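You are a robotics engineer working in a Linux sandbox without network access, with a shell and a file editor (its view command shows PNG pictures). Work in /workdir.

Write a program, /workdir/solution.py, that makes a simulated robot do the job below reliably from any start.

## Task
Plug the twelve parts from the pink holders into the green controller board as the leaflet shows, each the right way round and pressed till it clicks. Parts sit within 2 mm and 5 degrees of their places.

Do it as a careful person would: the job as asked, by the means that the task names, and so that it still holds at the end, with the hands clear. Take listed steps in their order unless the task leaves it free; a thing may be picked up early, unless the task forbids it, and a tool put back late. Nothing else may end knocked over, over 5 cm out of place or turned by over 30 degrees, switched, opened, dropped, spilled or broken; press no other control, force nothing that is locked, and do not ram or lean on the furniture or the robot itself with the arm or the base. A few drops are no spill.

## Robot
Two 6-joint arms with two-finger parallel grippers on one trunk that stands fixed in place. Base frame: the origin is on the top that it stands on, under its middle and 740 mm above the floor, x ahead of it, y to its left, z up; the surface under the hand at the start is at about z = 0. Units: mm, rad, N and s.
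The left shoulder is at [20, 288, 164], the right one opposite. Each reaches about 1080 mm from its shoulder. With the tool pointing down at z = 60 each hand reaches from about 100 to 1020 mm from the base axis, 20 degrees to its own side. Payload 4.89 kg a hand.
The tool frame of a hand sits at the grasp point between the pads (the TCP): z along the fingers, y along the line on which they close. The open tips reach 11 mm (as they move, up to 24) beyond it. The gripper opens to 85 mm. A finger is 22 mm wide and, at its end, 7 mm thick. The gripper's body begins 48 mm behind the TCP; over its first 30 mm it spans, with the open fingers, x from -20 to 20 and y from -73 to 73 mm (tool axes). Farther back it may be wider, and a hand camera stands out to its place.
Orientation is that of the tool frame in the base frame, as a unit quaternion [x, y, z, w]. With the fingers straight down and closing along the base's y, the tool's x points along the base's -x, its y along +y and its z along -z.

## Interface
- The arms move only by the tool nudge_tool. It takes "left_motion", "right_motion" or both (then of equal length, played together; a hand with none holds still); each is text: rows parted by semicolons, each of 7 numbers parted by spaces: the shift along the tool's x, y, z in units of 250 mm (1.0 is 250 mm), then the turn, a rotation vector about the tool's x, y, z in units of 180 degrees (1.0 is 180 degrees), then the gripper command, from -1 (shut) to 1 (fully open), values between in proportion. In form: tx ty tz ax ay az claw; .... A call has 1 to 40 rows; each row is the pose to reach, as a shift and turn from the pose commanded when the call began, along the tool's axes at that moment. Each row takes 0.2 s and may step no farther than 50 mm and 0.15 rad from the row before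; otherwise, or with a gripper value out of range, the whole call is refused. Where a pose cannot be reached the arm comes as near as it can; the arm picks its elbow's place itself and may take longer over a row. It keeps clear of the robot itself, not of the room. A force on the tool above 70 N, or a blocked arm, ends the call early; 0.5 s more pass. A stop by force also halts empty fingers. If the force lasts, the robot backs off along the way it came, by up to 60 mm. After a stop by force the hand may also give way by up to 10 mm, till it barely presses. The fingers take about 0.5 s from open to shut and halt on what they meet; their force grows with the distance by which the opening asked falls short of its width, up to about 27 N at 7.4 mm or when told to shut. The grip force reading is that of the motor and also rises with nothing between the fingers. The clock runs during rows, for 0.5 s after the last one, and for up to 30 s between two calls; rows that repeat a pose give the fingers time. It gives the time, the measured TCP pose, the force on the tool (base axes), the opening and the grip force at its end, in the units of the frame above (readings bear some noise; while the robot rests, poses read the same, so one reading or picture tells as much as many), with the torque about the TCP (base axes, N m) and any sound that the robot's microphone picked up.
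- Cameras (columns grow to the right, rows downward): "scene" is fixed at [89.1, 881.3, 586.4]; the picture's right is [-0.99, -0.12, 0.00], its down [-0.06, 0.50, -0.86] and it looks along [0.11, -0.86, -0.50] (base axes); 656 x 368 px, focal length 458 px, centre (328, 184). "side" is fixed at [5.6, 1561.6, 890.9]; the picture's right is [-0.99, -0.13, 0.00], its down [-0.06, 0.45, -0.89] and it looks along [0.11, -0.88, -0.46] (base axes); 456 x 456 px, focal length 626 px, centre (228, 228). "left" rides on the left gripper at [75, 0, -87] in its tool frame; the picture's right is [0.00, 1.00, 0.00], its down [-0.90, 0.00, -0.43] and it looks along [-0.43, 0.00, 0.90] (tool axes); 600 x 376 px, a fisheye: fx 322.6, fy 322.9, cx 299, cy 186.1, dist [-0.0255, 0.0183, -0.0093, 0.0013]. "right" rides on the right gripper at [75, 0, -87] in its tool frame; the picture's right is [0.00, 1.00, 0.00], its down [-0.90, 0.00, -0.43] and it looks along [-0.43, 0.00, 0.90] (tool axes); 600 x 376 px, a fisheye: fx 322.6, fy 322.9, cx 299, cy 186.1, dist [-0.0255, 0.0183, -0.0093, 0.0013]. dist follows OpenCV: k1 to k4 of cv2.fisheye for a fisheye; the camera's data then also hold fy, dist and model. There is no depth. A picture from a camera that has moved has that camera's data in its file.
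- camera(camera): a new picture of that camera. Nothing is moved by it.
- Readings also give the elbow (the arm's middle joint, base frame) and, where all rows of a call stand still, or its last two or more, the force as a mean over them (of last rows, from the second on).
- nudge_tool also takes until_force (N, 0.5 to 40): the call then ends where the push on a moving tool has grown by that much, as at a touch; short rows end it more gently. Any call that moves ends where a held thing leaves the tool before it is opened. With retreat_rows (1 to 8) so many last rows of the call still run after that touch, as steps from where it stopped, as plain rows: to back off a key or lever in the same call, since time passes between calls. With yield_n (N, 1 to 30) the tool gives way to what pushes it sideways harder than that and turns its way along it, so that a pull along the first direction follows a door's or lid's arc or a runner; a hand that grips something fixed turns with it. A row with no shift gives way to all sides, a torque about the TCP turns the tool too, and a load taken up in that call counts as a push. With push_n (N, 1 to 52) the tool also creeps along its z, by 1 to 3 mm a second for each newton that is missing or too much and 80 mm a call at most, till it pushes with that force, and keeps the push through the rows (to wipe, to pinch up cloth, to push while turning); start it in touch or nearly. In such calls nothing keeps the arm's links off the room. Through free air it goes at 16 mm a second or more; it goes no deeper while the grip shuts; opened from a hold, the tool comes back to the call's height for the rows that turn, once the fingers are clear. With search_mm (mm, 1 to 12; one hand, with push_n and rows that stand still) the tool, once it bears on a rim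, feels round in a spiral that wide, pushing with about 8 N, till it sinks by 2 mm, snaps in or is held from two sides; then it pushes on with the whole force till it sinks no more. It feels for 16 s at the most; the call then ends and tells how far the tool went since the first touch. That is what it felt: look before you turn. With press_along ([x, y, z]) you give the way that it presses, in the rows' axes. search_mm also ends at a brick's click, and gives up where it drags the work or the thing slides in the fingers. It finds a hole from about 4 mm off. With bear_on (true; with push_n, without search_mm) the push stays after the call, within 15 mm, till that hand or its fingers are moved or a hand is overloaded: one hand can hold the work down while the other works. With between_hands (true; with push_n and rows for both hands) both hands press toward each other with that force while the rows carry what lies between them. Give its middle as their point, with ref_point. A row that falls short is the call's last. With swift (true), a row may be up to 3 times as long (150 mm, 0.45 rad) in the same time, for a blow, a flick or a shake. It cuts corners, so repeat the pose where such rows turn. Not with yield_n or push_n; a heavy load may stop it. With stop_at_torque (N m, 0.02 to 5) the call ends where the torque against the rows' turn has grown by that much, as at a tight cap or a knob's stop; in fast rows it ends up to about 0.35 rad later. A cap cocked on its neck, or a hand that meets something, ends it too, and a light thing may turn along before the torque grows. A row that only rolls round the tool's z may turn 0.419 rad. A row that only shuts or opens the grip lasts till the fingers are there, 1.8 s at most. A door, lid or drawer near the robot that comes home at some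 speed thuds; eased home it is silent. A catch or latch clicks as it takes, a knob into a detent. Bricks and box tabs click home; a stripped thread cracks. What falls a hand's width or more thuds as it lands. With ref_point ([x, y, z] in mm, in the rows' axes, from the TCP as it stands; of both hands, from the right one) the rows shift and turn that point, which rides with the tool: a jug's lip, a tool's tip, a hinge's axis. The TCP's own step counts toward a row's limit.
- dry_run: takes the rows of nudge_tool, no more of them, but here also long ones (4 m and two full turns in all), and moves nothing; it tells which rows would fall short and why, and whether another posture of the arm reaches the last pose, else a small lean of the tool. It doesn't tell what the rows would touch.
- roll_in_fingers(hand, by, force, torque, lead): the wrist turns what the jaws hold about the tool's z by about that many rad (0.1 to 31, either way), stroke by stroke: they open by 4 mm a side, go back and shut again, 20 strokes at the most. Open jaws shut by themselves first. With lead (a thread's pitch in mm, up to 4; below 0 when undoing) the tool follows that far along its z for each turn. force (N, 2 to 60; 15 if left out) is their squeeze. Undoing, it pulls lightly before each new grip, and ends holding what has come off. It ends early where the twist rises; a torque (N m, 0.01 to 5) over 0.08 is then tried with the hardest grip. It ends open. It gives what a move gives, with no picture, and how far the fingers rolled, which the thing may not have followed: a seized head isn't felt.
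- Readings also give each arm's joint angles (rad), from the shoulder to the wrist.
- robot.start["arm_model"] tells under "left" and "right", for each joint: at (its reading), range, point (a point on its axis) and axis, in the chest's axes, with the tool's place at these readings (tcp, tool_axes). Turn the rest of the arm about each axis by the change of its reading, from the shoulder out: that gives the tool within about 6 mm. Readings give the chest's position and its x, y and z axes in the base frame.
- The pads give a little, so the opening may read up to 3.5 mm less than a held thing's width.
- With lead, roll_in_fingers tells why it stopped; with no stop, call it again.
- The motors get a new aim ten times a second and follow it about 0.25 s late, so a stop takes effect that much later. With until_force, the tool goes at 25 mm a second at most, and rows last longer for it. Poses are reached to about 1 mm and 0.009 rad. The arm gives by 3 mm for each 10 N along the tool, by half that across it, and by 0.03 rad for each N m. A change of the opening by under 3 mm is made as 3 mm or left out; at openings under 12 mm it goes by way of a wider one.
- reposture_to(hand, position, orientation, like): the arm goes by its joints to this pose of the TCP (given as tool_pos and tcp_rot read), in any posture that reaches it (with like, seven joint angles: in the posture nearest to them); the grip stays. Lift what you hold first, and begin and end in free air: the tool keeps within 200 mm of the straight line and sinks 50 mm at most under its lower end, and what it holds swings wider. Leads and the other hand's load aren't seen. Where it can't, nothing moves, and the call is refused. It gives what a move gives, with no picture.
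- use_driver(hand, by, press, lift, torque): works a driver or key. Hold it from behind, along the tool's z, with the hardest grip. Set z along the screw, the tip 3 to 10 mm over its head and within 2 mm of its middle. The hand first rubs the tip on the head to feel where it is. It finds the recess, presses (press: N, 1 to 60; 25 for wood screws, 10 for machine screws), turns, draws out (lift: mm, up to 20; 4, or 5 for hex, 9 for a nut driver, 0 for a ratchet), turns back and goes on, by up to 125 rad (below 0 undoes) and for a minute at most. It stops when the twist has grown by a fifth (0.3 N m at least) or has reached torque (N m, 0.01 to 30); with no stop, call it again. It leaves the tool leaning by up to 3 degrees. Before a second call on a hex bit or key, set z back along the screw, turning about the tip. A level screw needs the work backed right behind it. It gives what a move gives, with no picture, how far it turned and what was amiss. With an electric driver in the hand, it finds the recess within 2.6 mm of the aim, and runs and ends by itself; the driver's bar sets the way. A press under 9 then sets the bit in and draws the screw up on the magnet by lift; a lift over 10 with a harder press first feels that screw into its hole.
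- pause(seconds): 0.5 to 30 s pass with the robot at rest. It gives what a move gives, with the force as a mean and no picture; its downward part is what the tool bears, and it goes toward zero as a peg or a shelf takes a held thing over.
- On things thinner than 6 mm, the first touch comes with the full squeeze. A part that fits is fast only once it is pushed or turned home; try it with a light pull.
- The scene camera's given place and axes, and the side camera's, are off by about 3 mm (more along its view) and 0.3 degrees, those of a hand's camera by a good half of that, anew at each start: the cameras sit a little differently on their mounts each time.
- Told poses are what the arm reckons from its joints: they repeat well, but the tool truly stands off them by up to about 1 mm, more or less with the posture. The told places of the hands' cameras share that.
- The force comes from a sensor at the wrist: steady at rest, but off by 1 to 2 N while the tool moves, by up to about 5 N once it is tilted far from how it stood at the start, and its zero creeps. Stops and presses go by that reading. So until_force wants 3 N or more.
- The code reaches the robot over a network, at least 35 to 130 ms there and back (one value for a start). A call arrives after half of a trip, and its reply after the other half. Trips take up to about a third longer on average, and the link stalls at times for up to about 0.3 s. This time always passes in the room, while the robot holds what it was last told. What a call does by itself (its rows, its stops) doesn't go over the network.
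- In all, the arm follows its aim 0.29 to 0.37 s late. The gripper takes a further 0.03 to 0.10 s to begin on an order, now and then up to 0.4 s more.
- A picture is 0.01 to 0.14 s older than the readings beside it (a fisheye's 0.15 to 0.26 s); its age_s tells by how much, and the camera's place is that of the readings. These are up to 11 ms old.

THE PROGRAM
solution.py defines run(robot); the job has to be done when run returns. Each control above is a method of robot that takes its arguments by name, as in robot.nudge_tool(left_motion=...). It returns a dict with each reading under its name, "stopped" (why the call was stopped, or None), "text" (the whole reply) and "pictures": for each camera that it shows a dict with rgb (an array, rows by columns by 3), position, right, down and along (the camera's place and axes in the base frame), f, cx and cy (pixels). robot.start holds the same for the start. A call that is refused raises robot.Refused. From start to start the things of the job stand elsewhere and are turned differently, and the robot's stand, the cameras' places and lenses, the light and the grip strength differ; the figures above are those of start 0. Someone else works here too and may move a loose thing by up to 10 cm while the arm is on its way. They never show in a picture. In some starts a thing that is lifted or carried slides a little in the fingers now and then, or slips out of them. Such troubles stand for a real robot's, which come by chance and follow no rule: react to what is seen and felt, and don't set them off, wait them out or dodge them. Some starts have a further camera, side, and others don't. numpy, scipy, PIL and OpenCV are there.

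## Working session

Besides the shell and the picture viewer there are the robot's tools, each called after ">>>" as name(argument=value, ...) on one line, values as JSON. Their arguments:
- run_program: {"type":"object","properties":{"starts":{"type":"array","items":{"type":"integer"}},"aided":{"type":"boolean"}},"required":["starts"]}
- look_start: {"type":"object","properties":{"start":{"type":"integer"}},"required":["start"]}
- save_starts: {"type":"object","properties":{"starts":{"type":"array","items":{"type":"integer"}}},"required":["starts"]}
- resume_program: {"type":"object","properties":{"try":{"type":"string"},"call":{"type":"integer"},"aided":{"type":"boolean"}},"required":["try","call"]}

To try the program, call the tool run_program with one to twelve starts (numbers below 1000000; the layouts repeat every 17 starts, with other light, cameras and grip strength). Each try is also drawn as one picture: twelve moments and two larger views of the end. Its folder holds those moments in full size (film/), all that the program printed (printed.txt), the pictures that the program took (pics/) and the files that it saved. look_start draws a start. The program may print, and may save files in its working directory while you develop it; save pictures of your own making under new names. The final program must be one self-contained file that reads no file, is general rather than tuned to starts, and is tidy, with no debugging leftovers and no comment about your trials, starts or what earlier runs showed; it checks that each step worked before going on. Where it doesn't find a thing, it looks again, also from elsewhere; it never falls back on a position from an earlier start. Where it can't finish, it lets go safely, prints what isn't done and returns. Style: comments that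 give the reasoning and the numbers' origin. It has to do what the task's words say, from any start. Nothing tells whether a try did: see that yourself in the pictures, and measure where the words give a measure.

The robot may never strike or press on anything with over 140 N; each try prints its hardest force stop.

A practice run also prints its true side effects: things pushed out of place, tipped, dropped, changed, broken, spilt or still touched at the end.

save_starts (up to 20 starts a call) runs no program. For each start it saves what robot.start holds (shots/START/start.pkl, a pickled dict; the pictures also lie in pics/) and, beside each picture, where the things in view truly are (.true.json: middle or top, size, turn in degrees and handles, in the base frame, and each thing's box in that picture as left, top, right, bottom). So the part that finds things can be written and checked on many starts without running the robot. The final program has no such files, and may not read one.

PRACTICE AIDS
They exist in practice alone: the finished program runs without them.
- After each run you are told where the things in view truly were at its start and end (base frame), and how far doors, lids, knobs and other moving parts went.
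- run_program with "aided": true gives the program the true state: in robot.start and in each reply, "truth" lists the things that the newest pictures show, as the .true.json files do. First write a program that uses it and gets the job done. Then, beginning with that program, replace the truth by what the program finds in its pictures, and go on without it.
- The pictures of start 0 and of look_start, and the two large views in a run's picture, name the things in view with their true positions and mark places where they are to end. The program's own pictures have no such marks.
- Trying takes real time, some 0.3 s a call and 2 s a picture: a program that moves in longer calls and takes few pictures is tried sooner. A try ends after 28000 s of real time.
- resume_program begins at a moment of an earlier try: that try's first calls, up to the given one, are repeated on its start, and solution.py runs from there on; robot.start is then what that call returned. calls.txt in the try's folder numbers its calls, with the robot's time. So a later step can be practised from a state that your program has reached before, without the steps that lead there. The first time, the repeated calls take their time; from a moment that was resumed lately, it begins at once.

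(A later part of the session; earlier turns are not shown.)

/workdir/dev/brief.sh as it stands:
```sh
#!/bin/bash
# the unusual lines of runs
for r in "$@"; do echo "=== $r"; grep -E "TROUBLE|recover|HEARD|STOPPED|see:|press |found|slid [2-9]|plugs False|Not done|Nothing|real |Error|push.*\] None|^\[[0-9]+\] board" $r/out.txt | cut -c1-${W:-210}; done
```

```bash
cd /workdir && cat src/i_grips.py src/z_run.py
```

```text
# ---------------------------------------------------------------- choosing grips

PAD_WIDTH, PAD_LENGTH = 22.0, 36.0
HOVER = 45.0      # how far over a grip the hand stops to look, and how far it lifts
# The costs in this section only rank the ways to go on; a plain grip from above costs about 2.
SETTING_DOWN, STANDING_UP = 2.0, 9.0


def headings(shape):
    """The turns about a part's axis at which its body offers two opposite sides."""
    return np.linspace(0, 2 * np.pi, 12 if shape.is_round else 4, endpoint=False)


class Grips:
    """Ways to hold a part by two opposite sides of its body: tool poses in its frame, widths, and costs.

    The lean is the angle between the fingers and the part's axis. Grips of one family differ only in
    where the pads sit.
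    """

    def __init__(self, shape):
        rows, centre = [], UP * (shape.bottom + shape.top) / 2
        leans = rad([-8, 8, -22, 22, *range(-165, 181, 15)])
        for family, (heading, lean) in enumerate(itertools.product(headings(shape), leans)):
            along, half = shape.half if abs(np.cos(heading)) > 0.5 else shape.half[::-1]
            # A round body gives each pad a line to press on; it holds as well as a strip 14 mm wide.
            along, gain = (1.0, 7.0) if shape.is_round else (along, 1.0)
            face = np.stack(np.meshgrid(spread(np.array([-along]), np.array([along]), 1), 0,
                                        spread(np.array([shape.bottom]), np.array([shape.top]), 0.5)),
                            -1).reshape(-1, 3) - centre
            axes = turn('y', lean) @ DOWN
            x, _, z = (face @ axes).T
            for aside in (0, -5, 5, -10, 10):
                between = np.abs(x - aside) < PAD_WIDTH / 2
                for depth in (3.2, 4.5, 6.5, 8, 10.5, 13, 16) if between.any() else ():
                    tip = z[between].min() - 0.25 + depth
                    touched = face[between & (z < tip) & (z > tip - PAD_LENGTH)]
                    area = 0.5 * gain * len(touched)
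                    if area > 25 and tip < z.max() + 8:
                        cost = 200 / area + 8 / depth + (touched[:, 0].mean() / 5) ** 2 + abs(aside) / 8
                        tcp = centre + axes @ (aside, 0, tip - tip_reach(2 * half))
                        rows.append((pose(turn('z', heading)) @ pose(axes, tcp), 2 * half, cost, lean, family))
        self.tools, self.widths, self.costs, self.leans, self.families = map(np.array, zip(*rows))

    def best(self, costs, most):
        """The cheapest grip of each of the cheapest families."""
        order = np.argsort(costs)[:np.isfinite(costs).sum()]
        return order[np.sort(np.unique(self.families[order], return_index=True)[1])][:most]


GRIPS = {kind: Grips(shape) for kind, shape in SHAPES.items()}


def hover_over(tools, height=HOVER):
    """The tool drawn back the steepest way along which the pads keep their planes."""
    closing = tools[..., :3, 1]
    return shifted(tools, height * unit(UP - closing * closing[..., 2:]))


def slant_costs(tools):
    """The more a hand slants, the nearer its body comes to the bench; beyond 66 degrees it lies on it."""
    down, roll = -tools[..., 2, 2], np.abs(tools[..., 2, 1])
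    return np.where((down > 0.4) & (roll < 0.6), 3 * (1 - down) + 6 * roll ** 2, np.inf)


def room_costs(room, tools, widths, play):
    """How near fingers that open by `play` a side come to things on the bench; inf where they would touch."""
    costs = np.zeros(len(tools))
    for width in np.unique(widths):
        for gap, height in ((width + 2 * play, 0), (width, 0), (width + 2 * play, 8), (width + 2 * play, 20)):
            outline = hand_points(gap)
            for some in batches(np.nonzero(np.isfinite(costs) & (widths == width))[0], 500):
                points = place(hover_over(tools[some], height), outline)
                cells = FINE.index(points)
                # Only the fingertips may come as near as a millimetre.
                over = points[..., 2] - np.where(outline[:, 2] < -20, 6, 1)
                worry = (room.wary[cells] + 0.5 - over).max(1).clip(0, 4) * 0.7
                costs[some] = np.where((over > room.near[cells]).all(1), np.maximum(costs[some], worry), np.inf)
    return costs


def arm_costs(arm, tools):
    """What it takes the arm to come down to each of the tool poses; inf where it can't."""
    joints = joints_for(arm.side, np.array([tools, hover_over(tools), shifted(tools, HOVER * UP)]))
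    costs = np.full(len(tools), np.inf)
    for some in batches(np.nonzero(np.ptp(joints, axis=0).max(-1) < 0.6)[0], 200):
        clearance = arm.own_clearance(joints[:, some]).min(0)
        some, clearance = some[clearance > 0], clearance[clearance > 0]
        if len(some):
            rooms = np.min([arm.cell.room_at_parks(arm, angles[some]) for angles in joints[:2]], 0)
            clearance = np.minimum(clearance, rooms.max(1))
            costs[some] = np.where(clearance > 0, 2.5 * np.exp(-clearance.clip(0) / 8), np.inf)
    return costs


class Move:
    """One pick and where it leads: into the socket, or to a better place on the bench."""

    def __init__(self, cost, arm, grips, index, goal, plugs):
        self.cost, self.arm, self.index, self.goal, self.plugs = cost, arm, index, goal, plugs
        self.grip, self.width = grips.tools[index], grips.widths[index]
        self.play = 5.0      # by how much the fingers open round the part, on each side


class Planner:
    """Finds the best way to bring a part to one of its seats, or nearer to that by way of a spot on the bench."""

    def __init__(self, cell, part, seats, spots):
        self.cell, self.part, self.seats, self.spots = cell, part, seats, np.array(spots)
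        self.grips = grips = GRIPS[part.kind]
        # Leaning grips push less straight, so they are for what can't be done otherwise.
        self.plugging = np.tile(np.where(np.abs(grips.leans) < rad(46), (grips.leans / rad(11)) ** 2, np.inf), (len(seats), 1))
        self.by_arm = {arm: np.full(grips.families.max() + 1, np.inf) for arm in cell.arms}
        for seat, costs in zip(seats, self.plugging):
            some = np.isfinite(costs)
            costs[some] += room_costs(cell.room, seat @ grips.tools[some], grips.widths[some], 3.5)
            some = grips.best(costs + grips.costs, 200)
            for arm, families in self.by_arm.items():
                np.minimum.at(families, grips.families[some], arm_costs(arm, seat @ grips.tools[some]))

    def picking_costs(self):
        """For each grip the cost of taking the part with it, and by how much the fingers can open round it."""
        grips, tools = self.grips, self.part.pose @ self.grips.tools
        costs = grips.costs + slant_costs(tools)
        for tool in self.part.failed:
            miss = offset(tool, tools)
            costs += 5 * np.exp(-(length(miss[:, :3]) / 6) ** 2 - (length(miss[:, 3:]) / 0.4) ** 2)
        some, plays = np.isfinite(costs), np.full(len(costs), 5.0)
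        wide, narrow = (room_costs(self.cell.room, tools[some], grips.widths[some], play) for play in (5, 2.5))
        costs[some] += np.minimum(wide, narrow + 2)
        plays[some] = np.where(wide <= narrow + 2, 5, 2.5)
        return costs, plays

    def resting_poses(self, face):
        """The part on the bench at each of the spots, turned by `face` and then every way round."""
        shape = self.part.shape
        rotations = turn('z', np.arange(12) * np.pi / 6) @ face
        poses = pose(rotations, self.spots[:, None] - rotations @ shape.middle).reshape(-1, 4, 4)
        poses[:, 2, 3] -= place(poses, shape.hull)[..., 2].min(1)
        return poses

    def on_bare_bench(self, where, costs):
        """The costs of the grips, with their slant at this pose; inf for those that would touch the bench."""
        tools = where @ self.grips.tools
        costs = costs + slant_costs(tools)
        for width in np.unique(self.grips.widths):
            some = np.isfinite(costs) & (self.grips.widths == width)
            lowest = (tools[some, 2, :3] @ hand_points(width).T).min(1) + tools[some, 2, 3]
            costs[some] += np.where(lowest > 1, 0, np.inf)
        return costs

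    def onward_costs(self, poses):
        """What is still to do from each resting pose: a pick that plugs the part in, or that stands it up."""
        grips, least = self.grips, np.full(len(poses), np.inf)
        for arm in self.cell.arms:
            later = self.plugging.min(0) + self.by_arm[arm][grips.families]
            if poses[0, 2, 2] < 0.5:
                later = np.minimum(later, np.where(np.abs(grips.leans) < rad(46), STANDING_UP, np.inf))
            costs = self.on_bare_bench(poses[0], grips.costs + later)
            for grip in grips.best(costs, 16):
                some = least > costs[grip] + 0.5
                least[some] = np.minimum(least[some], costs[grip] + arm_costs(arm, poses[some] @ grips.tools[grip]))
        return least

    def cheapest(self, best, picks, grips, goals, costs, plugs):
        """Of the moves with these grips, goals and costs so far, the best if it beats `best`; else that."""
        for arm, picking in picks(grips).items():
            totals = costs + picking
            for some in batches(np.argsort(totals), 150):
                some = some[totals[some] < (best.cost if best else np.inf)]
                if not len(some):
                    break
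                tools = goals[some] @ self.grips.tools[grips[some]]
                totals[some] += arm_costs(arm, tools)
                if not plugs:
                    totals[some] += room_costs(self.cell.room, tools, self.grips.widths[grips[some]], 5)
                i = some[totals[some].argmin()]
                if totals[i] < (best.cost if best else np.inf):
                    best = Move(totals[i], arm, self.grips, grips[i], goals[i], plugs)
        return best

    def set_down(self, best, picks, picking):
        shape = self.part.shape
        for face in [np.eye(3), *turn('x', np.pi / 2) @ turn('z', headings(shape))] if len(self.spots) else ():
            poses = self.resting_poses(face)
            # A part that stands on a narrow foot may topple.
            wobble = 8 * face[2, 2] * (np.abs(shape.blocks[1][0][:, 1]).max() < 2)
            costs = self.on_bare_bench(poses[0], picking + SETTING_DOWN + wobble)
            grips = self.grips.best(costs, 30)
            if len(grips) and (not best or costs[grips[0]] + (1 if face[2, 2] > 0.5 else 6) < best.cost):
                costs = np.add.outer(costs[grips], self.onward_costs(poses) + 0.1 * (np.arange(len(poses)) // 12))
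                best = self.cheapest(best, picks, np.repeat(grips, len(poses)), np.tile(poses, (len(grips), 1, 1)),
                                     costs.ravel(), False)
        return best

    def next_move(self):
        def picks(grips):
            distinct, back = np.unique(grips, return_inverse=True)
            return {arm: arm_costs(arm, self.part.pose @ self.grips.tools[distinct])[back] for arm in self.cell.arms}

        best = None
        picking, plays = self.picking_costs()
        for seat, costs in zip(self.seats, self.plugging + picking):
            grips = self.grips.best(costs, 200)
            best = self.cheapest(best, picks, grips, np.tile(seat, (len(grips), 1, 1)), costs[grips], True)
        best = self.set_down(best, picks, picking)
        if best is None:
            raise Trouble(f'no way to grip the {self.part.kind}')
        best.play = plays[best.index]
        return best

    def put_away(self, move):
        """The best way to set down a part that is already held."""
        picking = np.where(np.arange(len(self.grips.costs)) == move.index, 0, np.inf)
        best = self.set_down(None, lambda grips: {move.arm: 0}, picking)
        if best is None:
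            raise Trouble(f'no place for the {self.part.kind}')
        return best


def plan_press(cell, part):
    """The arm and the tool pose with which shut fingers touch the middle of the part's top."""
    yaws, leans = np.array(list(itertools.product(rad(np.arange(0, 360, 30)), rad([0, -10, 10, -20, 20, -30, 30])))).T
    axes = part.pose[:3, :3] @ turn('z', yaws) @ turn('y', leans) @ DOWN
    # Leaning fingers touch with their lower edge.
    edges = np.c_[-PAD_WIDTH / 2 * np.sign(leans), 0 * leans, np.full(len(leans), tip_reach(0))]
    tools = pose(axes, place(part.pose, part.shape.height * UP[None]) - (axes @ edges[..., None])[..., 0])
    costs = (leans / rad(11)) ** 2 + room_costs(cell.room, tools, np.zeros(len(tools)), 0)
    costs = np.array([costs + arm_costs(arm, tools) + 0.01 * length(offset(arm.tool, tools) * (0.1, 0.1, 0.1, 9, 9, 9))
                      for arm in cell.arms])
    if not np.isfinite(costs.min()):
        raise Trouble(f'no way to press the {part.kind}')
    arm, best = np.unravel_index(costs.argmin(), costs.shape)
    return cell.arms[arm], tools[best]


# ---------------------------------------------------------------- the job

def work_on(scene, index):
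    """One pick or one press towards filling the socket."""
    part = scene.part_for(index)
    misses = offset(scene.seats(index), part.pose)
    standing_in = (length(misses[:, :2]) < 2.5) & (misses[:, 2] < 7) & (length(misses[:, 3:]) < rad(7))
    if standing_in.any() and not part.pressed:
        home = press_home(scene, part, scene.seats(index)[standing_in.argmax()])
    elif len(part.failed) > 5:      # what looks like the part but can't be gripped may be something else
        scene.mistaken[part.kind].append(part.middle)
        scene.lose(part)
        return
    else:
        part.pressed = False
        home = Hand(scene, part, index).work()
    if home:
        scene.loose.remove(part)
        scene.plugged[index], part.examined = part, True


def fill_socket(scene, index, reasons):
    print(SOCKETS[index], scene.cell.readings['time_s'])  #DEV
    effort = 0
    for arm in scene.cell.arms:
        arm.blocked.clear()
    # Turning a part over takes up to four picks; the rest is for slips and misses.
    while index not in scene.plugged and effort < 16:
        effort += 1
        try:
            work_on(scene, index)
        except Trouble as trouble:
            print('TROUBLE', trouble)  #DEV
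            reasons[index] = trouble
            effort += 6 * isinstance(trouble, Missing)
        scene.map_heights()


def run(robot):
    scene, reasons = Scene(Cell(robot)), {}
    try:
        scene.first_look()
        views = scene.overview()
        views += scene.measure_board(views)
    except Trouble as trouble:
        print(f'Nothing is plugged in: {trouble}.')
        return
    scene.find(views, list(SHAPES), False)
    views.clear()
    for _ in range(3):
        for index in range(len(SOCKETS)):
            if index not in scene.plugged:
                fill_socket(scene, index, reasons)
        scene.inspect()
        if len(scene.plugged) == len(SOCKETS):
            break
    for arm in sorted(scene.cell.arms, key=lambda arm: arm.tool[2, 3]):
        try:
            arm.go_joints(PARKS[0])
        except Trouble:
            continue      # it stays where it last looked from, which is clear of the board too
    for index, (kind, _, _) in enumerate(SOCKETS):
        if index not in scene.plugged:
            print(f"Not done: part {index + 1} of 12, the {kind} ({reasons.get(index, 'it is not seen in its seat')}).")
```

```bash
cd /workdir && cat src/j_scene.py
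```

```text
# ---------------------------------------------------------------- what is where

class Missing(Trouble):
    """A part is nowhere to be seen."""


def patch(centre, half):
    """Points over a piece of the bench."""
    return np.array([(centre[0] + a * half[0], centre[1] + b * half[1], 10)
                     for a in np.linspace(-1, 1, 5) for b in np.linspace(-1, 1, 5)])


class Scene:
    """What the robot knows of the bench, the board and the parts, and how it looks for more."""

    def __init__(self, cell):
        self.cell, self.bench = cell, Bench()
        self.board = None
        self.loose, self.plugged = [], {}                  # the plugged ones by socket
        self.mistaken = {kind: [] for kind in SHAPES}      # places where a close look found no such part
        self.last_seen = {}                                # by kind: where a part went missing
        self.busy = []                                     # places that seemed bare, but weren't

    @property
    def parts(self):
        return self.loose + list(self.plugged.values())

    def missing(self, kind):
        return COUNTS[kind] - [part.kind for part in self.parts].count(kind)

    def see(self, points, distances, tilt=0.0, avoid=(), arms=None, side=np.zeros(3)):
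        """A list with a view of the points from a hand; it is empty if no hand gets there."""
        options = [(cost, tool, arm) for arm in arms or self.cell.arms
                   for cost, tool in viewpoints(arm, points, distances, tilt, avoid, side)]
        for _, tool, arm in sorted(options, key=lambda option: option[0])[:4]:
            try:
                self.cell.make_way(arm, joints_for(arm.side, tool)[None])
                if arm.opening < 85:
                    arm.set_opening(85)
                arm.go(tool)
            except Trouble as trouble:  #DEV:            except Trouble:
                print('   see:', trouble)  #DEV
                continue
            return [arm.look()]
        return []

    def first_look(self):
        """The start's pictures give the walls, so that the hands can go up for a view of the whole."""
        cell, pictures = self.cell, self.cell.robot.start['pictures']
        for arm in cell.arms:
            arm.frame = arm.view(pictures[arm.name])
            self.bench.add(arm.frame)
        fixed = View(pictures['scene'])
        cell.mask_robot(fixed)
        balance(fixed)
        self.bench.add(fixed)
        self.bench.update()
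        room = self.bench.room()
        cell.room.back_wall, cell.room.right_wall = room.back_wall, room.right_wall
        for arm in cell.arms:
            arm.slide(shifted(arm.tool, UP * max(350 - arm.tool[2, 3], 0)), 40)
        # The board is likely to be in the middle of the bench's right part; if not, all along it is tried.
        for y in (room.right_wall + 600, 0, -400, 400):
            self.map_bench(patch((370, y), (130, 300)), [430, 480, 530])
            if self.bench.board is not None:
                return
        raise Trouble('no board in sight')

    def map_bench(self, points, distances, tilt=0.0):
        views = self.see(points, distances, tilt)
        for view in views:
            self.bench.add(view)
            if self.board is None:
                # The leaflet's pictures of the board are green too, but smaller and further back.
                boards = [where for where in self.bench.rectangles(self.bench.green, BOARD_HALF) if where[0, 3] < 600]
                self.bench.board = boards[0] if boards else self.bench.board
            self.bench.update()
            self.cell.room = self.bench.room()
            if self.bench.board is not None:
                self.map_heights()
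        return views

    def survey(self, rows, columns, distances, tilt=0.0):
        """Views of the bench round the board, row by row to and fro."""
        half = (rows[0] - rows[1]) / 2, abs(columns[0] - columns[1]) / 2 + 15
        return [view for i, y in enumerate(columns) for x in rows[::(-1) ** i]
                for view in self.map_bench(patch(self.bench.board[:2, 3] + (x, y), half), distances, tilt)]

    def overview(self):
        return self.survey((90, -140), (340, 113, -113, -340), [320, 370, 430])

    def measure_board(self, views):
        """The board's pose, and with it how the hands' cameras sit, from views with the hands turned about."""
        guess, close = self.bench.board, []
        for arm in self.cell.arms:
            own = []
            for tilt in rad([0, 30, 30]):
                own += self.see(patch(guess[:2, 3], (60, 90)), [190, 230, 280, 350], tilt, own, [arm])
            close += own
        for view in sorted(close + views, key=lambda view: length(view.eye - guess[:3, 3]))[:4]:
            board, share = fit_board(close + views, rough_board(view, guess), (5, 5, 0.3, 0.03),
                                     [arm.mount for arm in self.cell.arms], reaches=(5, 4, 3, 2, 2, 1.5, 1.5))
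            print(f'board {share:.2f}', board[:3, 3], len(close), *[arm.mount for arm in self.cell.arms])  #DEV
            if share > 0.3:      # about 0.55 if right, and under 0.2 if the wrong way round
                self.board = self.bench.board = board
                self.map_heights()
                return close
        raise Trouble("the board's sockets weren't recognised")

    def seats(self, index):
        """The poses in which a part sits right in this socket."""
        kind, x, y = SOCKETS[index]
        shape = SHAPES[kind]
        return self.board @ pose(turn('z', np.arange(shape.turns) * np.pi), (x, y, RIM_TOP - shape.bottom))

    def board_as_seen(self, view, index):
        """The board's pose by the empty sockets round this one. It shares the arm's errors at this view."""
        near = (length(RIM_POINTS[:, :2] - SOCKETS[index][1:]) < 85) & ~np.isin(RIM_OWNERS, list(self.plugged))
        for part in self.plugged.values():
            view.cover(place(part.pose, part.shape.hull), 2)
        board, share = fit_board([view], self.board, (1, 1, 0.1, 0.002), use=near, reaches=(4, 3, 2, 1.5))
        print(f'   board {share:.2f}', offset(self.board, board).round(2))  #DEV
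        return board if share > 0.2 else self.board

    def map_heights(self, without=None):
        """Tells the room how high things stand, leaving out one part."""
        bench = self.bench
        heights, possible = np.zeros((2,) + FINE.shape, np.float32)
        prisms = []
        for holder in bench.holders:      # the walls of its nests stand 6 mm high, anywhere but at its edge
            prisms.append((heights, place(holder, at_height(rectangle(*2 * HOLDER_HALF), HOLDER_TOP))))
            prisms.append((possible, place(holder, at_height(rectangle(*2 * HOLDER_HALF - 20), HOLDER_TOP + 6))))
        if self.board is None:
            prisms.append((heights, place(bench.board, at_height(rectangle(*2 * PLATE_HALF), SHAFT_TOP))))
        else:
            outlines = [(rectangle(*2 * PLATE_HALF), PLATE_TOP), (rectangle(*2 * BOARD_HALF), BOARD_TOP + 1)]
            for kind, x, y in SOCKETS:
                outlines += ([(rectangle(17, 17, x, y), RIM_TOP), (circle(6, x, y), SHAFT_TOP)] if kind == 'knob' else
                             [(grown(PLUGS[kind], PLAY + RIM_WIDTH) + (x, y), RIM_TOP)])
            prisms += [(heights, place(self.board, at_height(*outline))) for outline in outlines]
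        for part in self.parts:
            if part is not without:
                prisms += [(heights, place(part.pose, corners)) for corners in part.shape.corners]
                if not part.examined:
                    prisms.append((possible, place(part.pose, part.shape.hull * 1.15)))
        for image, corners in sorted(prisms, key=lambda prism: prism[1][:, 2].max()):
            FINE.fill(image, corners, corners[:, 2].max())
        heights[~FINE.copied(MAP, bench.flat)] = 60
        self.cell.room.set_heights(heights, possible)

    def free_spots(self, near):
        """A few places on bare bench with room all round, handy for the arms and near a point."""
        points = MAP.points()
        bare = (MAP.copied(FINE, self.cell.room.wary) < 1) & (self.bench.wood > 0.6 * self.bench.seen)
        for point in self.busy:
            bare &= length((points - point)[..., :2]) > 30
        free = ndimage.distance_transform_edt(bare) * MAP.cell
        shoulder = np.min([length(points[..., :2] - SHOULDER[:2] * (1, side)) for side in (1, -1)], 0)
        costs = np.where(free > 32, length(points - near) / 150 + (90 - free).clip(0) / 15 + (340 - shoulder).clip(0) / 40
                         + (150 - points[..., 0]).clip(0) / 40, np.inf)
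        spots = []
        while len(spots) < 8 and np.isfinite(costs.min()):
            spots.append(points.reshape(-1, 3)[costs.argmin()].copy())
            costs[length(points - spots[-1]) < 100] = np.inf
        return spots

    def find(self, views, kinds, on_board):
        """Looks in the views for the parts of these kinds that aren't accounted for, and returns the new ones."""
        allowed = opened(self.bench.flat, 2) & (on_board | ~self.bench.footprint(self.board, BOARD_HALF))
        taken = {kind: [part.middle for part in self.parts] + self.mistaken[kind] for kind in kinds}
        found = find_parts(views, {kind: self.missing(kind) for kind in kinds}, SPOTS.copied(MAP, allowed),
                           self.cell.room.near, taken)
        print('   found', *[f'{part.kind} {part.middle.round()} {part.certainty:.2f}' for part in found], 'in', len(views))  #DEV
        self.loose += found
        self.map_heights()
        return found

    def lose(self, part):
        self.loose.remove(part)
        self.last_seen[part.kind] = part.middle
        self.map_heights()

    def examine(self, part, least=0.2):
        """Measures the part's pose from close by; if it isn't there, it counts as missing."""
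        self.map_heights(without=part)
        prior = resting(part.shape, self.cell.room.near)
        self.map_heights()
        views, side, certainty = [], np.zeros(3), 0
        for tilt in rad([0, 40, 45, 45]):
            around, distances = part.middle + box((-20, -20, -10), (20, 20, 12)), [130, 145, 165, 190, 230]
            # One camera's errors are much the same in all its views, so the same hand goes on looking.
            new = self.see(around, distances, tilt, views, [view.arm for view in views[:1]], side)
            views += new or self.see(around, distances + [300, 380], tilt, views)
            if len(views) < 2:
                continue
            search = Search(part.shape, views, part.middle, prior)
            poses = search.exactly(search.roughly(part.middle))
            where = search.settled(poses[0])
            certainty = search.certainty(where)
            # Another view is taken while a pose that would call for another grip fits nearly as well.
            upright = where[2, 2] > 0.7
            rivals = length(poses[:, :3, 2] - where[:3, 2]) > 0.5
            if upright and part.shape.turns == 1:
                rivals |= length(poses[:, :3, 0] - where[:3, 0]) > 0.5
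            scores = search.score(poses)
            lead = scores[0] - scores[rivals].max(initial=0)
            print(f'   examine {part.kind} n{len(views)} {place(where, part.shape.middle[None])[0].round(1)} yaw {np.degrees(np.arctan2(where[1, 0], where[0, 0])):.0f} z {where[2, 2]:.2f} c {certainty:.2f} lead {lead:.2f}', search.terms(where[None])[0])  #DEV
            if certainty < 0.6 * least:
                break
            part.pose = where
            if certainty > 0.25 and lead > 0.08 and (upright or len(views) > 2) and not part.misfits:
                break
            # A part on its side shows which way round it is at its two ends.
            side = (-1) ** len(views) * where[:3, 2] * (1, 1, 0)
        part.examined = certainty > least
        if not part.examined:
            self.mistaken[part.kind].append(part.middle)
            self.lose(part)
        self.map_heights()

    def searches(self, kind):
        """Views of ever more of the bench, each time with the certainty that a close look must then give."""
        if kind in self.last_seen:
            views = []
            for tilt in rad([0, 25, 25]):      # a loose thing is moved by 100 mm at most
                views += self.see(patch(self.last_seen[kind], (115, 115)), [240, 280, 330], tilt, views)
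            yield views, 0.2
        self.bench.fade()
        yield self.overview(), 0.2
        self.mistaken[kind].clear()
        yield self.survey((190, 20, -150, -300), (550, 330, 110, -110, -330, -550), [220, 260, 320, 400], rad(20)), 0.14

    def seek(self, kind):
        """Looks for the missing parts of a kind till close looks confirm them."""
        for views, least in self.searches(kind):
            for _ in range(3):
                found = self.find(views, [kind], True)
                for part in found:
                    self.examine(part, least)
                if not self.missing(kind):
                    return
                if not found:
                    break

    def part_for(self, index):
        """The loose part for a socket, as seen from close by."""
        kind, seat = SOCKETS[index][0], self.seats(index)[0, :3, 3]

        def nearest():
            return sorted((part for part in self.loose if part.kind == kind), key=lambda part: length(part.middle - seat))

        for part in nearest():
            if not part.examined:
                self.examine(part)
            if part.examined:
                break
        if self.missing(kind):
            self.seek(kind)
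        for part in nearest():
            if part.examined:
                return part
        raise Missing(f'no {kind} to be seen')

    def inspect(self):
        """Looks the board over. A part that doesn't show in its seat counts as loose again."""
        views = []
        for tilt in rad([0, 25, 25]):
            views += self.see(patch(self.board[:2, 3], (60, 90)), [190, 230, 280, 350], tilt, views)
        for index, part in list(self.plugged.items()):
            showing = best_views(views, part.middle, 3)
            if showing:
                search = Search(part.shape, showing, part.middle)
                where = search.improve(part.pose[None], search.FINE, 1, np.diag([1.0, 1, 1, 0, 0, 1]))
                print(f'   inspect {part.kind} n{len(showing)} {search.score(where)[0]:.2f}', offset(part.pose, where[0]) * (1, 1, 1, 57, 57, 57))  #DEV
                # Seated parts score above 0.4, and empty sockets below 0.3.
                if search.score(where)[0] < 0.35 or length(offset(part.pose, where[0])[:3]) > 3:
                    part.examined = part.pressed = False
                    self.loose.append(self.plugged.pop(index))
```

```bash
cd /workdir && cat src/k_handling.py dev/r_wrap.py
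```

```text
# ---------------------------------------------------------------- handling the parts

PUSH = 30.0      # N; the stiffest plugs take 24


def in_tool_axes(tool, sizes):
    """The freedom, for Search.improve, of shifts and turns of these sizes along the tool's axes."""
    return np.kron(np.eye(2), tool[:3, :3]) * sizes


def come_over(arm, tool, hover):
    arm.cell.make_way(arm, joints_for(arm.side, np.array([tool, hover])))
    arm.go(hover)


def push_down(arm, tools, force, **options):
    arm.play(tools, push_n=force, press_along=list(-arm.tool[2, :3]), **options)


class Hand:
    """One arm's work on one part, from the pick to letting go."""

    def __init__(self, scene, part, index):
        self.scene, self.cell, self.part, self.index = scene, scene.cell, part, index
        self.move = self.planner().next_move()
        self.arm = self.move.arm
        self.source = part.pose
        self.held = None      # the part's pose in the tool frame
        self.low = False      # whether the fingers are down among the things
        move = self.move  #DEV
        print(f'   move {move.arm.name} cost {move.cost:.1f} plugs {move.plugs} width {move.width} play {move.play} lean %.0f tilt %.0f goal tilt %.0f' % tuple(np.degrees(np.arccos(-T[2, 2].clip(-1, 1))) for T in (move.grip, part.pose @ move.grip, move.goal @ move.grip)), move.goal[:3, 3].round())  #DEV

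    def planner(self):
        seats = self.scene.seats(self.index)
        self.scene.map_heights(without=self.part)
        return Planner(self.cell, self.part, seats, self.scene.free_spots(seats[0, :3, 3]))

    def work(self):
        """Makes the move; True if the part has clicked home. Whatever happens, the hand ends empty and clear."""
        try:
            self.pick()
            if self.move.plugs:
                return self.plug()
            self.set_down(self.move.goal)
            return False
        except Trouble as trouble:  #DEV:        except Trouble:
            print('   recover from:', trouble)  #DEV
            self.recover()
            raise

    def last_look(self):
        """The part may have been moved meanwhile, and from here the arm's own errors are those of the grip."""
        part = self.part
        search = Search(part.shape, [self.arm.look()], part.middle)
        where = search.improve(search.improve(part.pose[None], search.CLOSE, 1, LEVEL * 0.7), search.FINE, 1, LEVEL)[0]
        miss = offset(part.pose, where)
        print(f'   hover {search.sharpness(where):.2f} {miss * (1, 1, 1, 57, 57, 57)}')  #DEV
        if search.sharpness(where) > 0.2 and length(miss[:3]) < 6 and length(miss[3:]) < 0.2:
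            # One view tells a round part's spin less well than the views before did.
            part.pose = nudged(part.pose, miss * (1, 1, 1, 1, 1, 0.4 if part.shape.is_round else 1))
        elif len(part.failed) < 3:      # after that, close looks have confirmed it often enough
            raise Trouble(f'the {part.kind} has moved')

    def pick(self):
        arm, part, move = self.arm, self.part, self.move
        tool = part.pose @ move.grip
        part.failed.append(tool)
        self.scene.map_heights()
        arm.set_opening(max(move.width + 2 * move.play, 45))      # wide enough to see between the fingers
        come_over(arm, tool, hover_over(tool))
        part.examined = False
        self.last_look()
        self.source, tool = part.pose, part.pose @ move.grip
        arm.opening, self.low = move.width + 2 * move.play, True
        arm.reach(hover_over(tool, 30))
        arm.slide(tool, until_force=7)
        print('   down', offset(tool, arm.tool).round(2), self.cell.readings['stopped'])  #DEV
        if length(offset(tool, arm.tool)[:3]) > 2:
            raise Trouble(f'the fingers met something beside the {part.kind}')
        arm.set_opening(0)
        print(f'   gap {arm.gap:.1f} of {move.width} force', arm.reading('force'), arm.reading('grasp_force'))  #DEV
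        self.check_grip()
        # The pads have centred and squared it.
        self.held = inverse(arm.tool) @ part.pose
        self.held[1, 3], self.held[:3, :3] = inverse(move.grip)[1, 3], move.grip[:3, :3].T
        arm.load = place(self.held, part.shape.hull)
        self.scene.map_heights(without=part)
        self.lift()
        self.check_grip()
        part.failed.clear()

    def check_grip(self):
        # The pads give, so the opening may read up to 3.5 mm less than the width.
        if not -3.5 < self.arm.gap - self.move.width < 2:
            raise Trouble(f'the fingers stand {self.arm.gap:.0f} mm apart, which is not the {self.part.kind}')

    def lift(self):
        self.arm.reach(shifted(self.arm.tool, HOVER * UP), 10)
        self.low = False

    def measure_hold(self, view):
        """Finds how the part sits in the fingers: it may have slid along the pads or turned between them."""
        shape, tool = self.part.shape, self.arm.tool
        expected = tool @ self.held
        middle = place(expected, shape.middle[None])[0]

        def prior(poses):
            miss = offset(expected, poses)
            return -0.025 * np.log1p(np.c_[length(miss[:, :3]) / 2, length(miss[:, 3:]) / 0.08] ** 2).sum(1)

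        # One view doesn't tell distance, so the depth in the fingers is left as it was gripped.
        search, freedom = Search(shape, [view], middle, prior), in_tool_axes(tool, (1, 0.6, 0, 0, 1, 0))
        steps = [(x, 0, 0, 0, angle, 0) for x in range(-6, 9) for angle in rad(range(-24, 25, 6))]
        poses = stepped(expected, shape.middle, steps @ in_tool_axes(tool, 1).T)
        poses = search.improve(np.r_[expected[None], search.distinct(poses, search.CLOSE, 6)], search.CLOSE, 3, freedom)
        where = search.improve(poses, search.FINE, 1, freedom)[0]
        # A part that has slid down looks as if it were off to one side; what exceeds the grip's 1 mm is taken as such.
        shift, sight = place(where, shape.middle[None])[0] - middle, unit(middle - view.eye)
        falling = sight * sight[2] - UP
        slid = max(shift @ unit(falling) - 1, 0) / max(length(falling), 0.3)
        if slid > 0.5:
            where = search.improve(shifted(where, sight * slid / max(-sight[2], 0.5))[None], search.FINE, 1, freedom)[0]
        print(f'   held {search.sharpness(where):.2f} slid {slid:.1f}', (place(where, shape.middle[None])[0] - middle) @ tool[:3, :3], np.degrees(Rotation.from_matrix(where[:3, :3] @ expected[:3, :3].T).as_rotvec() @ tool[:3, :3]).round(1))  #DEV
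        if search.sharpness(where) > 0.15:
            self.held = inverse(tool) @ where
            self.arm.load = place(self.held, shape.hull)

    def carry(self, goal):
        """Brings the part to 20 mm over the goal, and returns a view from there."""
        arm, tool = self.arm, goal @ inverse(self.held)
        come_over(arm, tool, shifted(tool, HOVER * UP))
        self.low = True
        arm.slide(shifted(tool, 20 * UP), until_force=7)
        if arm.gap < self.move.width - 3.5:
            self.check_grip()
        if arm.tool[2, 3] > tool[2, 3] + 23:
            self.scene.busy.append(goal[:3, 3])
            raise Trouble(f'something is in the way of the {self.part.kind}')
        view = arm.look()
        self.measure_hold(view)
        view.cover(place(arm.tool @ self.held, self.part.shape.hull), 3)
        return view

    def let_go(self, play):
        arm = self.arm
        if self.held is not None:
            self.part.pose = arm.tool @ self.held
        self.held, arm.load = None, np.zeros((0, 3))
        arm.set_opening(min(max(arm.gap, self.move.width) + 2 * play, 85))
        if self.low:
            arm.reach(hover_over(arm.tool), 10)
            self.low = False

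    def set_down(self, goal, wherever=False):
        self.carry(goal)
        arm, tool = self.arm, goal @ inverse(self.held)
        if not arm.slide(shifted(tool, 5 * UP), until_force=5)['stopped']:
            arm.slide(shifted(tool, -8 * UP), 1.5, until_force=4)
        print('   set down', (arm.tool[:3, 3] - tool[:3, 3]).round(1), arm.reading('force'))  #DEV
        if arm.gap < self.move.width - 3.5:
            self.check_grip()
        if arm.tool[2, 3] > tool[2, 3] + 8 and not wherever:      # the thinnest part is 9 mm thick
            self.scene.busy.append(goal[:3, 3])
            raise Trouble(f'something lies where the {self.part.kind} was to go')
        self.let_go(5)

    def plug(self):
        arm, scene, part = self.arm, self.scene, self.part
        board = scene.board_as_seen(self.carry(self.move.goal), self.index)
        seat = board @ inverse(scene.board) @ self.move.goal
        tool = seat @ inverse(self.held)
        entry = SHAFT_TOP - RIM_TOP if part.kind == 'knob' else part.shape.bottom
        arm.reach(shifted(tool, (entry + 2.5) * UP))
        self.check_grip()
        print('   aim', (arm.tool[:3, 3] - tool[:3, 3]).round(2))  #DEV
        clicks = self.cell.clicks

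        def stands_proud():      # a plug that doesn't fit stops 5 mm short or more
            print('   push', (arm.tool[:3, 3] - tool[:3, 3]).round(2), arm.reading('force'), self.cell.readings.get('heard'), [v for k, v in self.cell.readings.items() if 'first touch' in k], (self.cell.readings['stopped'] or '')[30:90])  #DEV
            return self.cell.clicks == clicks and arm.tool[2, 3] > tool[2, 3] + 2.5

        push_down(arm, [arm.tool] * 5, PUSH, search_mm=3)
        if part.shape.is_round and stands_proud():
            # The pads don't square a round part, so its key may be a few degrees off: it is twisted to and fro.
            angles = rad([0, 4, -4, 8, -8, 12, -12])
            for start, end in zip(angles, angles[1:]):
                twists = np.outer(np.r_[np.linspace(0, end - start, 8), [end - start] * 3], (0, 0, 0, 0, 0, 1))
                push_down(arm, stepped(arm.tool, place(self.held, part.shape.middle[None])[0], twists), PUSH / 2)
                if not stands_proud():
                    break
            if self.cell.clicks == clicks:
                push_down(arm, [arm.tool] * 8, PUSH)
        if stands_proud():
            part.misfits += 1
            raise Trouble(f"the {part.kind} doesn't go in")
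        self.let_go(3.5)
        if self.cell.clicks > clicks:
            part.pose = self.move.goal
        return self.cell.clicks > clicks

    def recover(self):
        """Puts down what is still held, at last where it came from, and clears the fingers."""
        arm, part = self.arm, self.part
        for tries_left in range(4, -1, -1):
            if self.held is None or arm.gap < 1.5:
                break
            try:
                if self.low:
                    self.lift()
                self.set_down(self.planner().put_away(self.move).goal if tries_left > 1 else self.source, tries_left < 2)
            except Trouble as trouble:  #DEV:            except Trouble:
                print('   recover again:', trouble)  #DEV
                continue
        slipped = self.held is not None
        if slipped and arm.gap > 1.5:      # it can't be taken anywhere, so it goes straight down till it rests
            arm.slide(shifted(arm.tool, -UP * arm.tool[2, 3]), until_force=5)
            self.low = True
        try:
            self.let_go(self.move.play)
        finally:
            if slipped:
                self.scene.lose(part)


def press_home(scene, part, seat):
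    """Presses with shut fingers on a part that stands in its socket; True if it is then home."""
    cell = scene.cell
    part.pose, part.pressed, part.examined = seat, True, False
    scene.map_heights(without=part)
    arm, tool = plan_press(cell, part)
    scene.map_heights()
    arm.set_opening(0)
    come_over(arm, tool, shifted(tool, HOVER * UP))
    clicks = cell.clicks
    try:
        arm.reach(shifted(tool, 12 * UP))
        push_down(arm, [arm.tool] * 14, PUSH + 5)
        print('   press', (arm.tool[:3, 3] - tool[:3, 3]).round(2), arm.reading('force'), cell.readings.get('heard'))  #DEV
        # One that doesn't click now has clicked before, if it is as low as its seat.
        return cell.clicks > clicks or arm.tool[2, 3] < tool[2, 3] + 1.5
    finally:
        arm.reach(shifted(tool, HOVER * UP))


import pickle, time, resource, builtins, sys, traceback
np.set_printoptions(precision=2, suppress=True, linewidth=200)
_out=open('out.txt','w')
def print(*a): 
    builtins.print(f'[{len(Logged.log)-1}]',*a,file=_out,flush=True)
_NAMES={'radio card':'radio','processor module':'cpu','display module':'display','buzzer':'buzzer','motor driver':'motor','tilt sensor':'tilt','speed knob':'knob','terminal block':'terminal','fuse':'fuse','relay':'relay'}
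class Logged:
    """dev: records every call"""
    log=[]; truth=[]
    def __init__(s, robot):
        s.r=robot; s.start=robot.start; s.Refused=robot.Refused; s.f=open('log.pkl','wb'); s.add('start',{},robot.start)
    def add(s,name,k,r):
        s.log.append(0); r=dict(r)
        if name not in('start','camera'): r.pop('pictures',None)
        else: Logged.truth=r.get('truth') or []
        if r.get('heard') and 'snap' not in str(r['heard']): print('   HEARD',r['heard'])
        if r.get('stopped') and not any(w in r['stopped'] for w in('it sank','as much as was asked')): print('   STOPPED',r['stopped'][:200])
        pickle.dump((name+':'+'/'.join(f.name for f in traceback.extract_stack()[-8:-2] if f.name not in('act','play','run','_run','<module>','_examine')),k,r),s.f); s.f.flush()
    def __getattr__(s, name):
        f=getattr(s.r,name)
        def call(**k):
            r=f(**k); s.add(name,k,r); return r
        return call
_old_examine=Scene.examine
def _examine(self,part,*a):
    _old_examine(self,part,*a)
    near=[t for t in Logged.truth if t['name'] in _NAMES and (length(t['centre'][:2]-part.middle[:2])<20 or not part.examined and _NAMES[t['name']]==part.kind)]
    if Logged.truth: print('      truth',[(_NAMES[t['name']],t['centre'],t['yaw'],t['tilt']) for t in near])
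Scene.examine=_examine
_run=run
def run(robot):
    t0=time.time()
    try: _run(Logged(robot))
    except BaseException: print(traceback.format_exc()); raise
    finally: print('real',round(time.time()-t0),'cpu',round(time.process_time()),'MB',resource.getrusage(0).ru_maxrss//1024)
```

```bash
cd /workdir && W=190 dev/brief.sh runs/020_start33 runs/020_start3 runs/020_start5 runs/020_start6 runs/020_start7 | grep -v "press " | head -150
```

```text
=== runs/020_start33
[36] board 0.53 [311.   -40.25   0.02] 6 [ 0.72  0.24 -0.97  0.   -0.    0.  ] [ 0.15 -0.83  2.19  0.   -0.   -0.  ]
[36]    found motor [170. 307.  15.] 0.65 cpu [320. 105.  13.] 0.59 knob [ 428. -121.   12.] 0.54 relay [ 168. -129.   14.] 0.51 tilt [413. 220.   8.] 0.49 radio [414. -63.  10.] 0.49 motor 
[106]    move left cost 9.2 plugs False width 24.0 play 5.0 lean 60 tilt 33 goal tilt 60 [150.  84.   0.]
[135]    STOPPED stopped in row 9 (left hand): the held thing left the tool; the commanded pose is now the measured one
[135]    recover from: the left hand has lost its load
[136] TROUBLE the left hand has lost its load
[145]    found buzzer [118. -20.  11.] 0.39 in 3
[152] TROUBLE no way to grip the buzzer
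[152] TROUBLE no way to grip the buzzer
[152] TROUBLE no way to grip the buzzer
[152] TROUBLE no way to grip the buzzer
[152] TROUBLE no way to grip the buzzer
[152] TROUBLE no way to grip the buzzer
[152] TROUBLE no way to grip the buzzer
[152] TROUBLE no way to grip the buzzer
[152] TROUBLE no way to grip the buzzer
[152] TROUBLE no way to grip the buzzer
[152] TROUBLE no way to grip the buzzer
[152] TROUBLE no way to grip the buzzer
[152] TROUBLE no way to grip the buzzer
[152] TROUBLE no way to grip the buzzer
[182]    move right cost 16.6 plugs False width 21.8 play 5.0 lean 105 tilt 17 goal tilt 15 [ 526. -348.   11.]
[212]    move right cost 9.9 plugs False width 21.8 play 5.0 lean 45 tilt 42 goal tilt 45 [ 518. -348.    0.]
[388] TROUBLE no way to grip the buzzer
[388] TROUBLE no way to grip the buzzer
[388] TROUBLE no way to grip the buzzer
[388] TROUBLE no way to grip the buzzer
[388] TROUBLE no way to grip the buzzer
[388] TROUBLE no way to grip the buzzer
[388] TROUBLE no way to grip the buzzer
[388] TROUBLE no way to grip the buzzer
[388] TROUBLE no way to grip the buzzer
[388] TROUBLE no way to grip the buzzer
[388] TROUBLE no way to grip the buzzer
[388] TROUBLE no way to grip the buzzer
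[388] TROUBLE no way to grip the buzzer
[388] TROUBLE no way to grip the buzzer
[388] TROUBLE no way to grip the buzzer
[388] TROUBLE no way to grip the buzzer
[394] TROUBLE no way to grip the buzzer
[394] TROUBLE no way to grip the buzzer
[394] TROUBLE no way to grip the buzzer
[394] TROUBLE no way to grip the buzzer
[394] TROUBLE no way to grip the buzzer
[394] TROUBLE no way to grip the buzzer
[394] TROUBLE no way to grip the buzzer
[394] TROUBLE no way to grip the buzzer
[394] TROUBLE no way to grip the buzzer
[394] TROUBLE no way to grip the buzzer
[394] TROUBLE no way to grip the buzzer
[394] TROUBLE no way to grip the buzzer
[394] TROUBLE no way to grip the buzzer
[394] TROUBLE no way to grip the buzzer
[394] TROUBLE no way to grip the buzzer
[394] TROUBLE no way to grip the buzzer
[402] Not done: part 4 of 12, the buzzer (no way to grip the buzzer).
[402] real 1161 cpu 125 MB 425
=== runs/020_start3
[37] board 0.53 [309.42 -89.12   0.1 ] 6 [ 0.61  0.97 -1.59 -0.    0.   -0.  ] [ 1.06  0.68  0.63 -0.    0.    0.  ]
[37]    found terminal [160. 103.  11.] 0.51 display [ 420. -342.   10.] 0.49 knob [114. -88.   9.] 0.49 terminal [ 271. -236.    7.] 0.49 relay [ 406. -488.   15.] 0.47 radio [161. 242.  11
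[283]    move left cost 10.2 plugs False width 24.0 play 5.0 lean 60 tilt 30 goal tilt 60 [146.   8.   0.]
[332] real 885 cpu 63 MB 421
=== runs/020_start5
[36] board 0.58 [310.74  10.1   -0.  ] 6 [ 1.32 -0.5  -0.73 -0.   -0.    0.  ] [ 0.35  0.2   0.28 -0.    0.    0.  ]
[36]    found knob [ 343. -368.    9.] 0.61 relay [429.  70.  15.] 0.57 cpu [149.  59.   9.] 0.53 display [ 409. -153.    9.] 0.50 tilt [392. 206.   8.] 0.46 motor [359. 297.  12.] 0.44 moto
[43]    move right cost 18.3 plugs False width 32.0 play 5.0 lean 105 tilt 15 goal tilt 15 [470. 318.  10.]
[67]    move left cost 9.6 plugs False width 32.0 play 5.0 lean 45 tilt 45 goal tilt 45 [470. 328.   0.]
[151]    move right cost 16.2 plugs False width 24.0 play 5.0 lean 90 tilt 1 goal tilt 0 [ 504. -272.   12.]
[176]    move left cost 9.9 plugs False width 24.0 play 5.0 lean 45 tilt 46 goal tilt 45 [ 494. -272.    0.]
[257]    push [-0.46  0.64 -4.52] [0.  0.7 1.9] None [[-0.3, 0.1, -12.2]]  it sank and bears again, or is held from two sides; the com
[257]    push [-0.46  0.64 -4.52] [0.  0.7 1.9] None [[-0.3, 0.1, -12.2]]  it sank and bears again, or is held from two sides; the com
[288]    move right cost 8.8 plugs False width 28.0 play 5.0 lean 45 tilt 45 goal tilt 45 [ 454. -364.    0.]
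[422] real 1044 cpu 78 MB 408
=== runs/020_start6
[40] board 0.45 [ 311.62 -189.32   -0.15] 6 [ 1.8   0.81  1.6  -0.    0.    0.  ] [ 0.92  0.38  1.39 -0.   -0.   -0.  ]
[40]    found buzzer [ 263. -564.    9.] 0.56 tilt [396.  93.   8.] 0.53 motor [118. 211.  13.] 0.51 knob [ 416. -366.   10.] 0.49 cpu [470.  96.   9.] 0.47 terminal [400.  16.  11.] 0.43 re
[300] real 739 cpu 60 MB 400
=== runs/020_start7
[38] board 0.54 [309.03 -91.48   0.02] 6 [-2.16  2.56  1.9   0.   -0.    0.  ] [-0.23  1.15  0.14 -0.   -0.    0.  ]
[38]    found terminal [171. 291.  12.] 0.66 motor [152. 216.  15.] 0.61 cpu [ 187. -101.    8.] 0.53 knob [435. -62.   8.] 0.52 relay [ 395. -427.    8.] 0.50 motor [ 423. -269.   12.] 0.43
[112]    move right cost 8.4 plugs False width 24.0 play 5.0 lean 60 tilt 31 goal tilt 60 [ 518. -332.    0.]
[126]    held 0.38 slid 2.4 [-3.57  0.09  2.19] [0.  0.1 0. ]
[261]    move right cost 7.8 plugs False width 29.0 play 5.0 lean 45 tilt 45 goal tilt 45 [ 482. -356.    0.]
[349] real 909 cpu 67 MB 413
```

```bash
cd /workdir && grep -n "^\[[0-9]*\] (" runs/020_start4/out.txt; grep -n "real " runs/020_start4/out.txt; cat runs/020_start4/printed.txt | tail -5
```

```text
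3:[38] ('radio', -87, 53) 70.4
14:[57] ('cpu', -29, 53) 129.9
25:[79] ('display', 29, 53) 179.3
36:[98] ('buzzer', 87, 53) 217.2
255:[541] ('tilt', -29, 3) 1352.2
266:[561] ('knob', 29, 3) 1398.5
369:[752] ('motor', -87, 3) 1839.4
380:[773] ('motor', 87, 3) 1893.8
399:[816] ('fuse', -29, -47) 1997.0
419:[860] ('relay', 29, -47) 2092.1
430:[880] ('terminal', -87, -47) 2133.5
441:[901] ('terminal', 87, -47) 2181.6
472:[951] ('buzzer', 87, 53) 2290.0
685:[1356] ('knob', 29, 3) 3357.8
712:[1364] ('buzzer', 87, 53) 3380.5
883:[1746] ('knob', 29, 3) 4272.9
912:[1759] real 5217 cpu 432 MB 483
```

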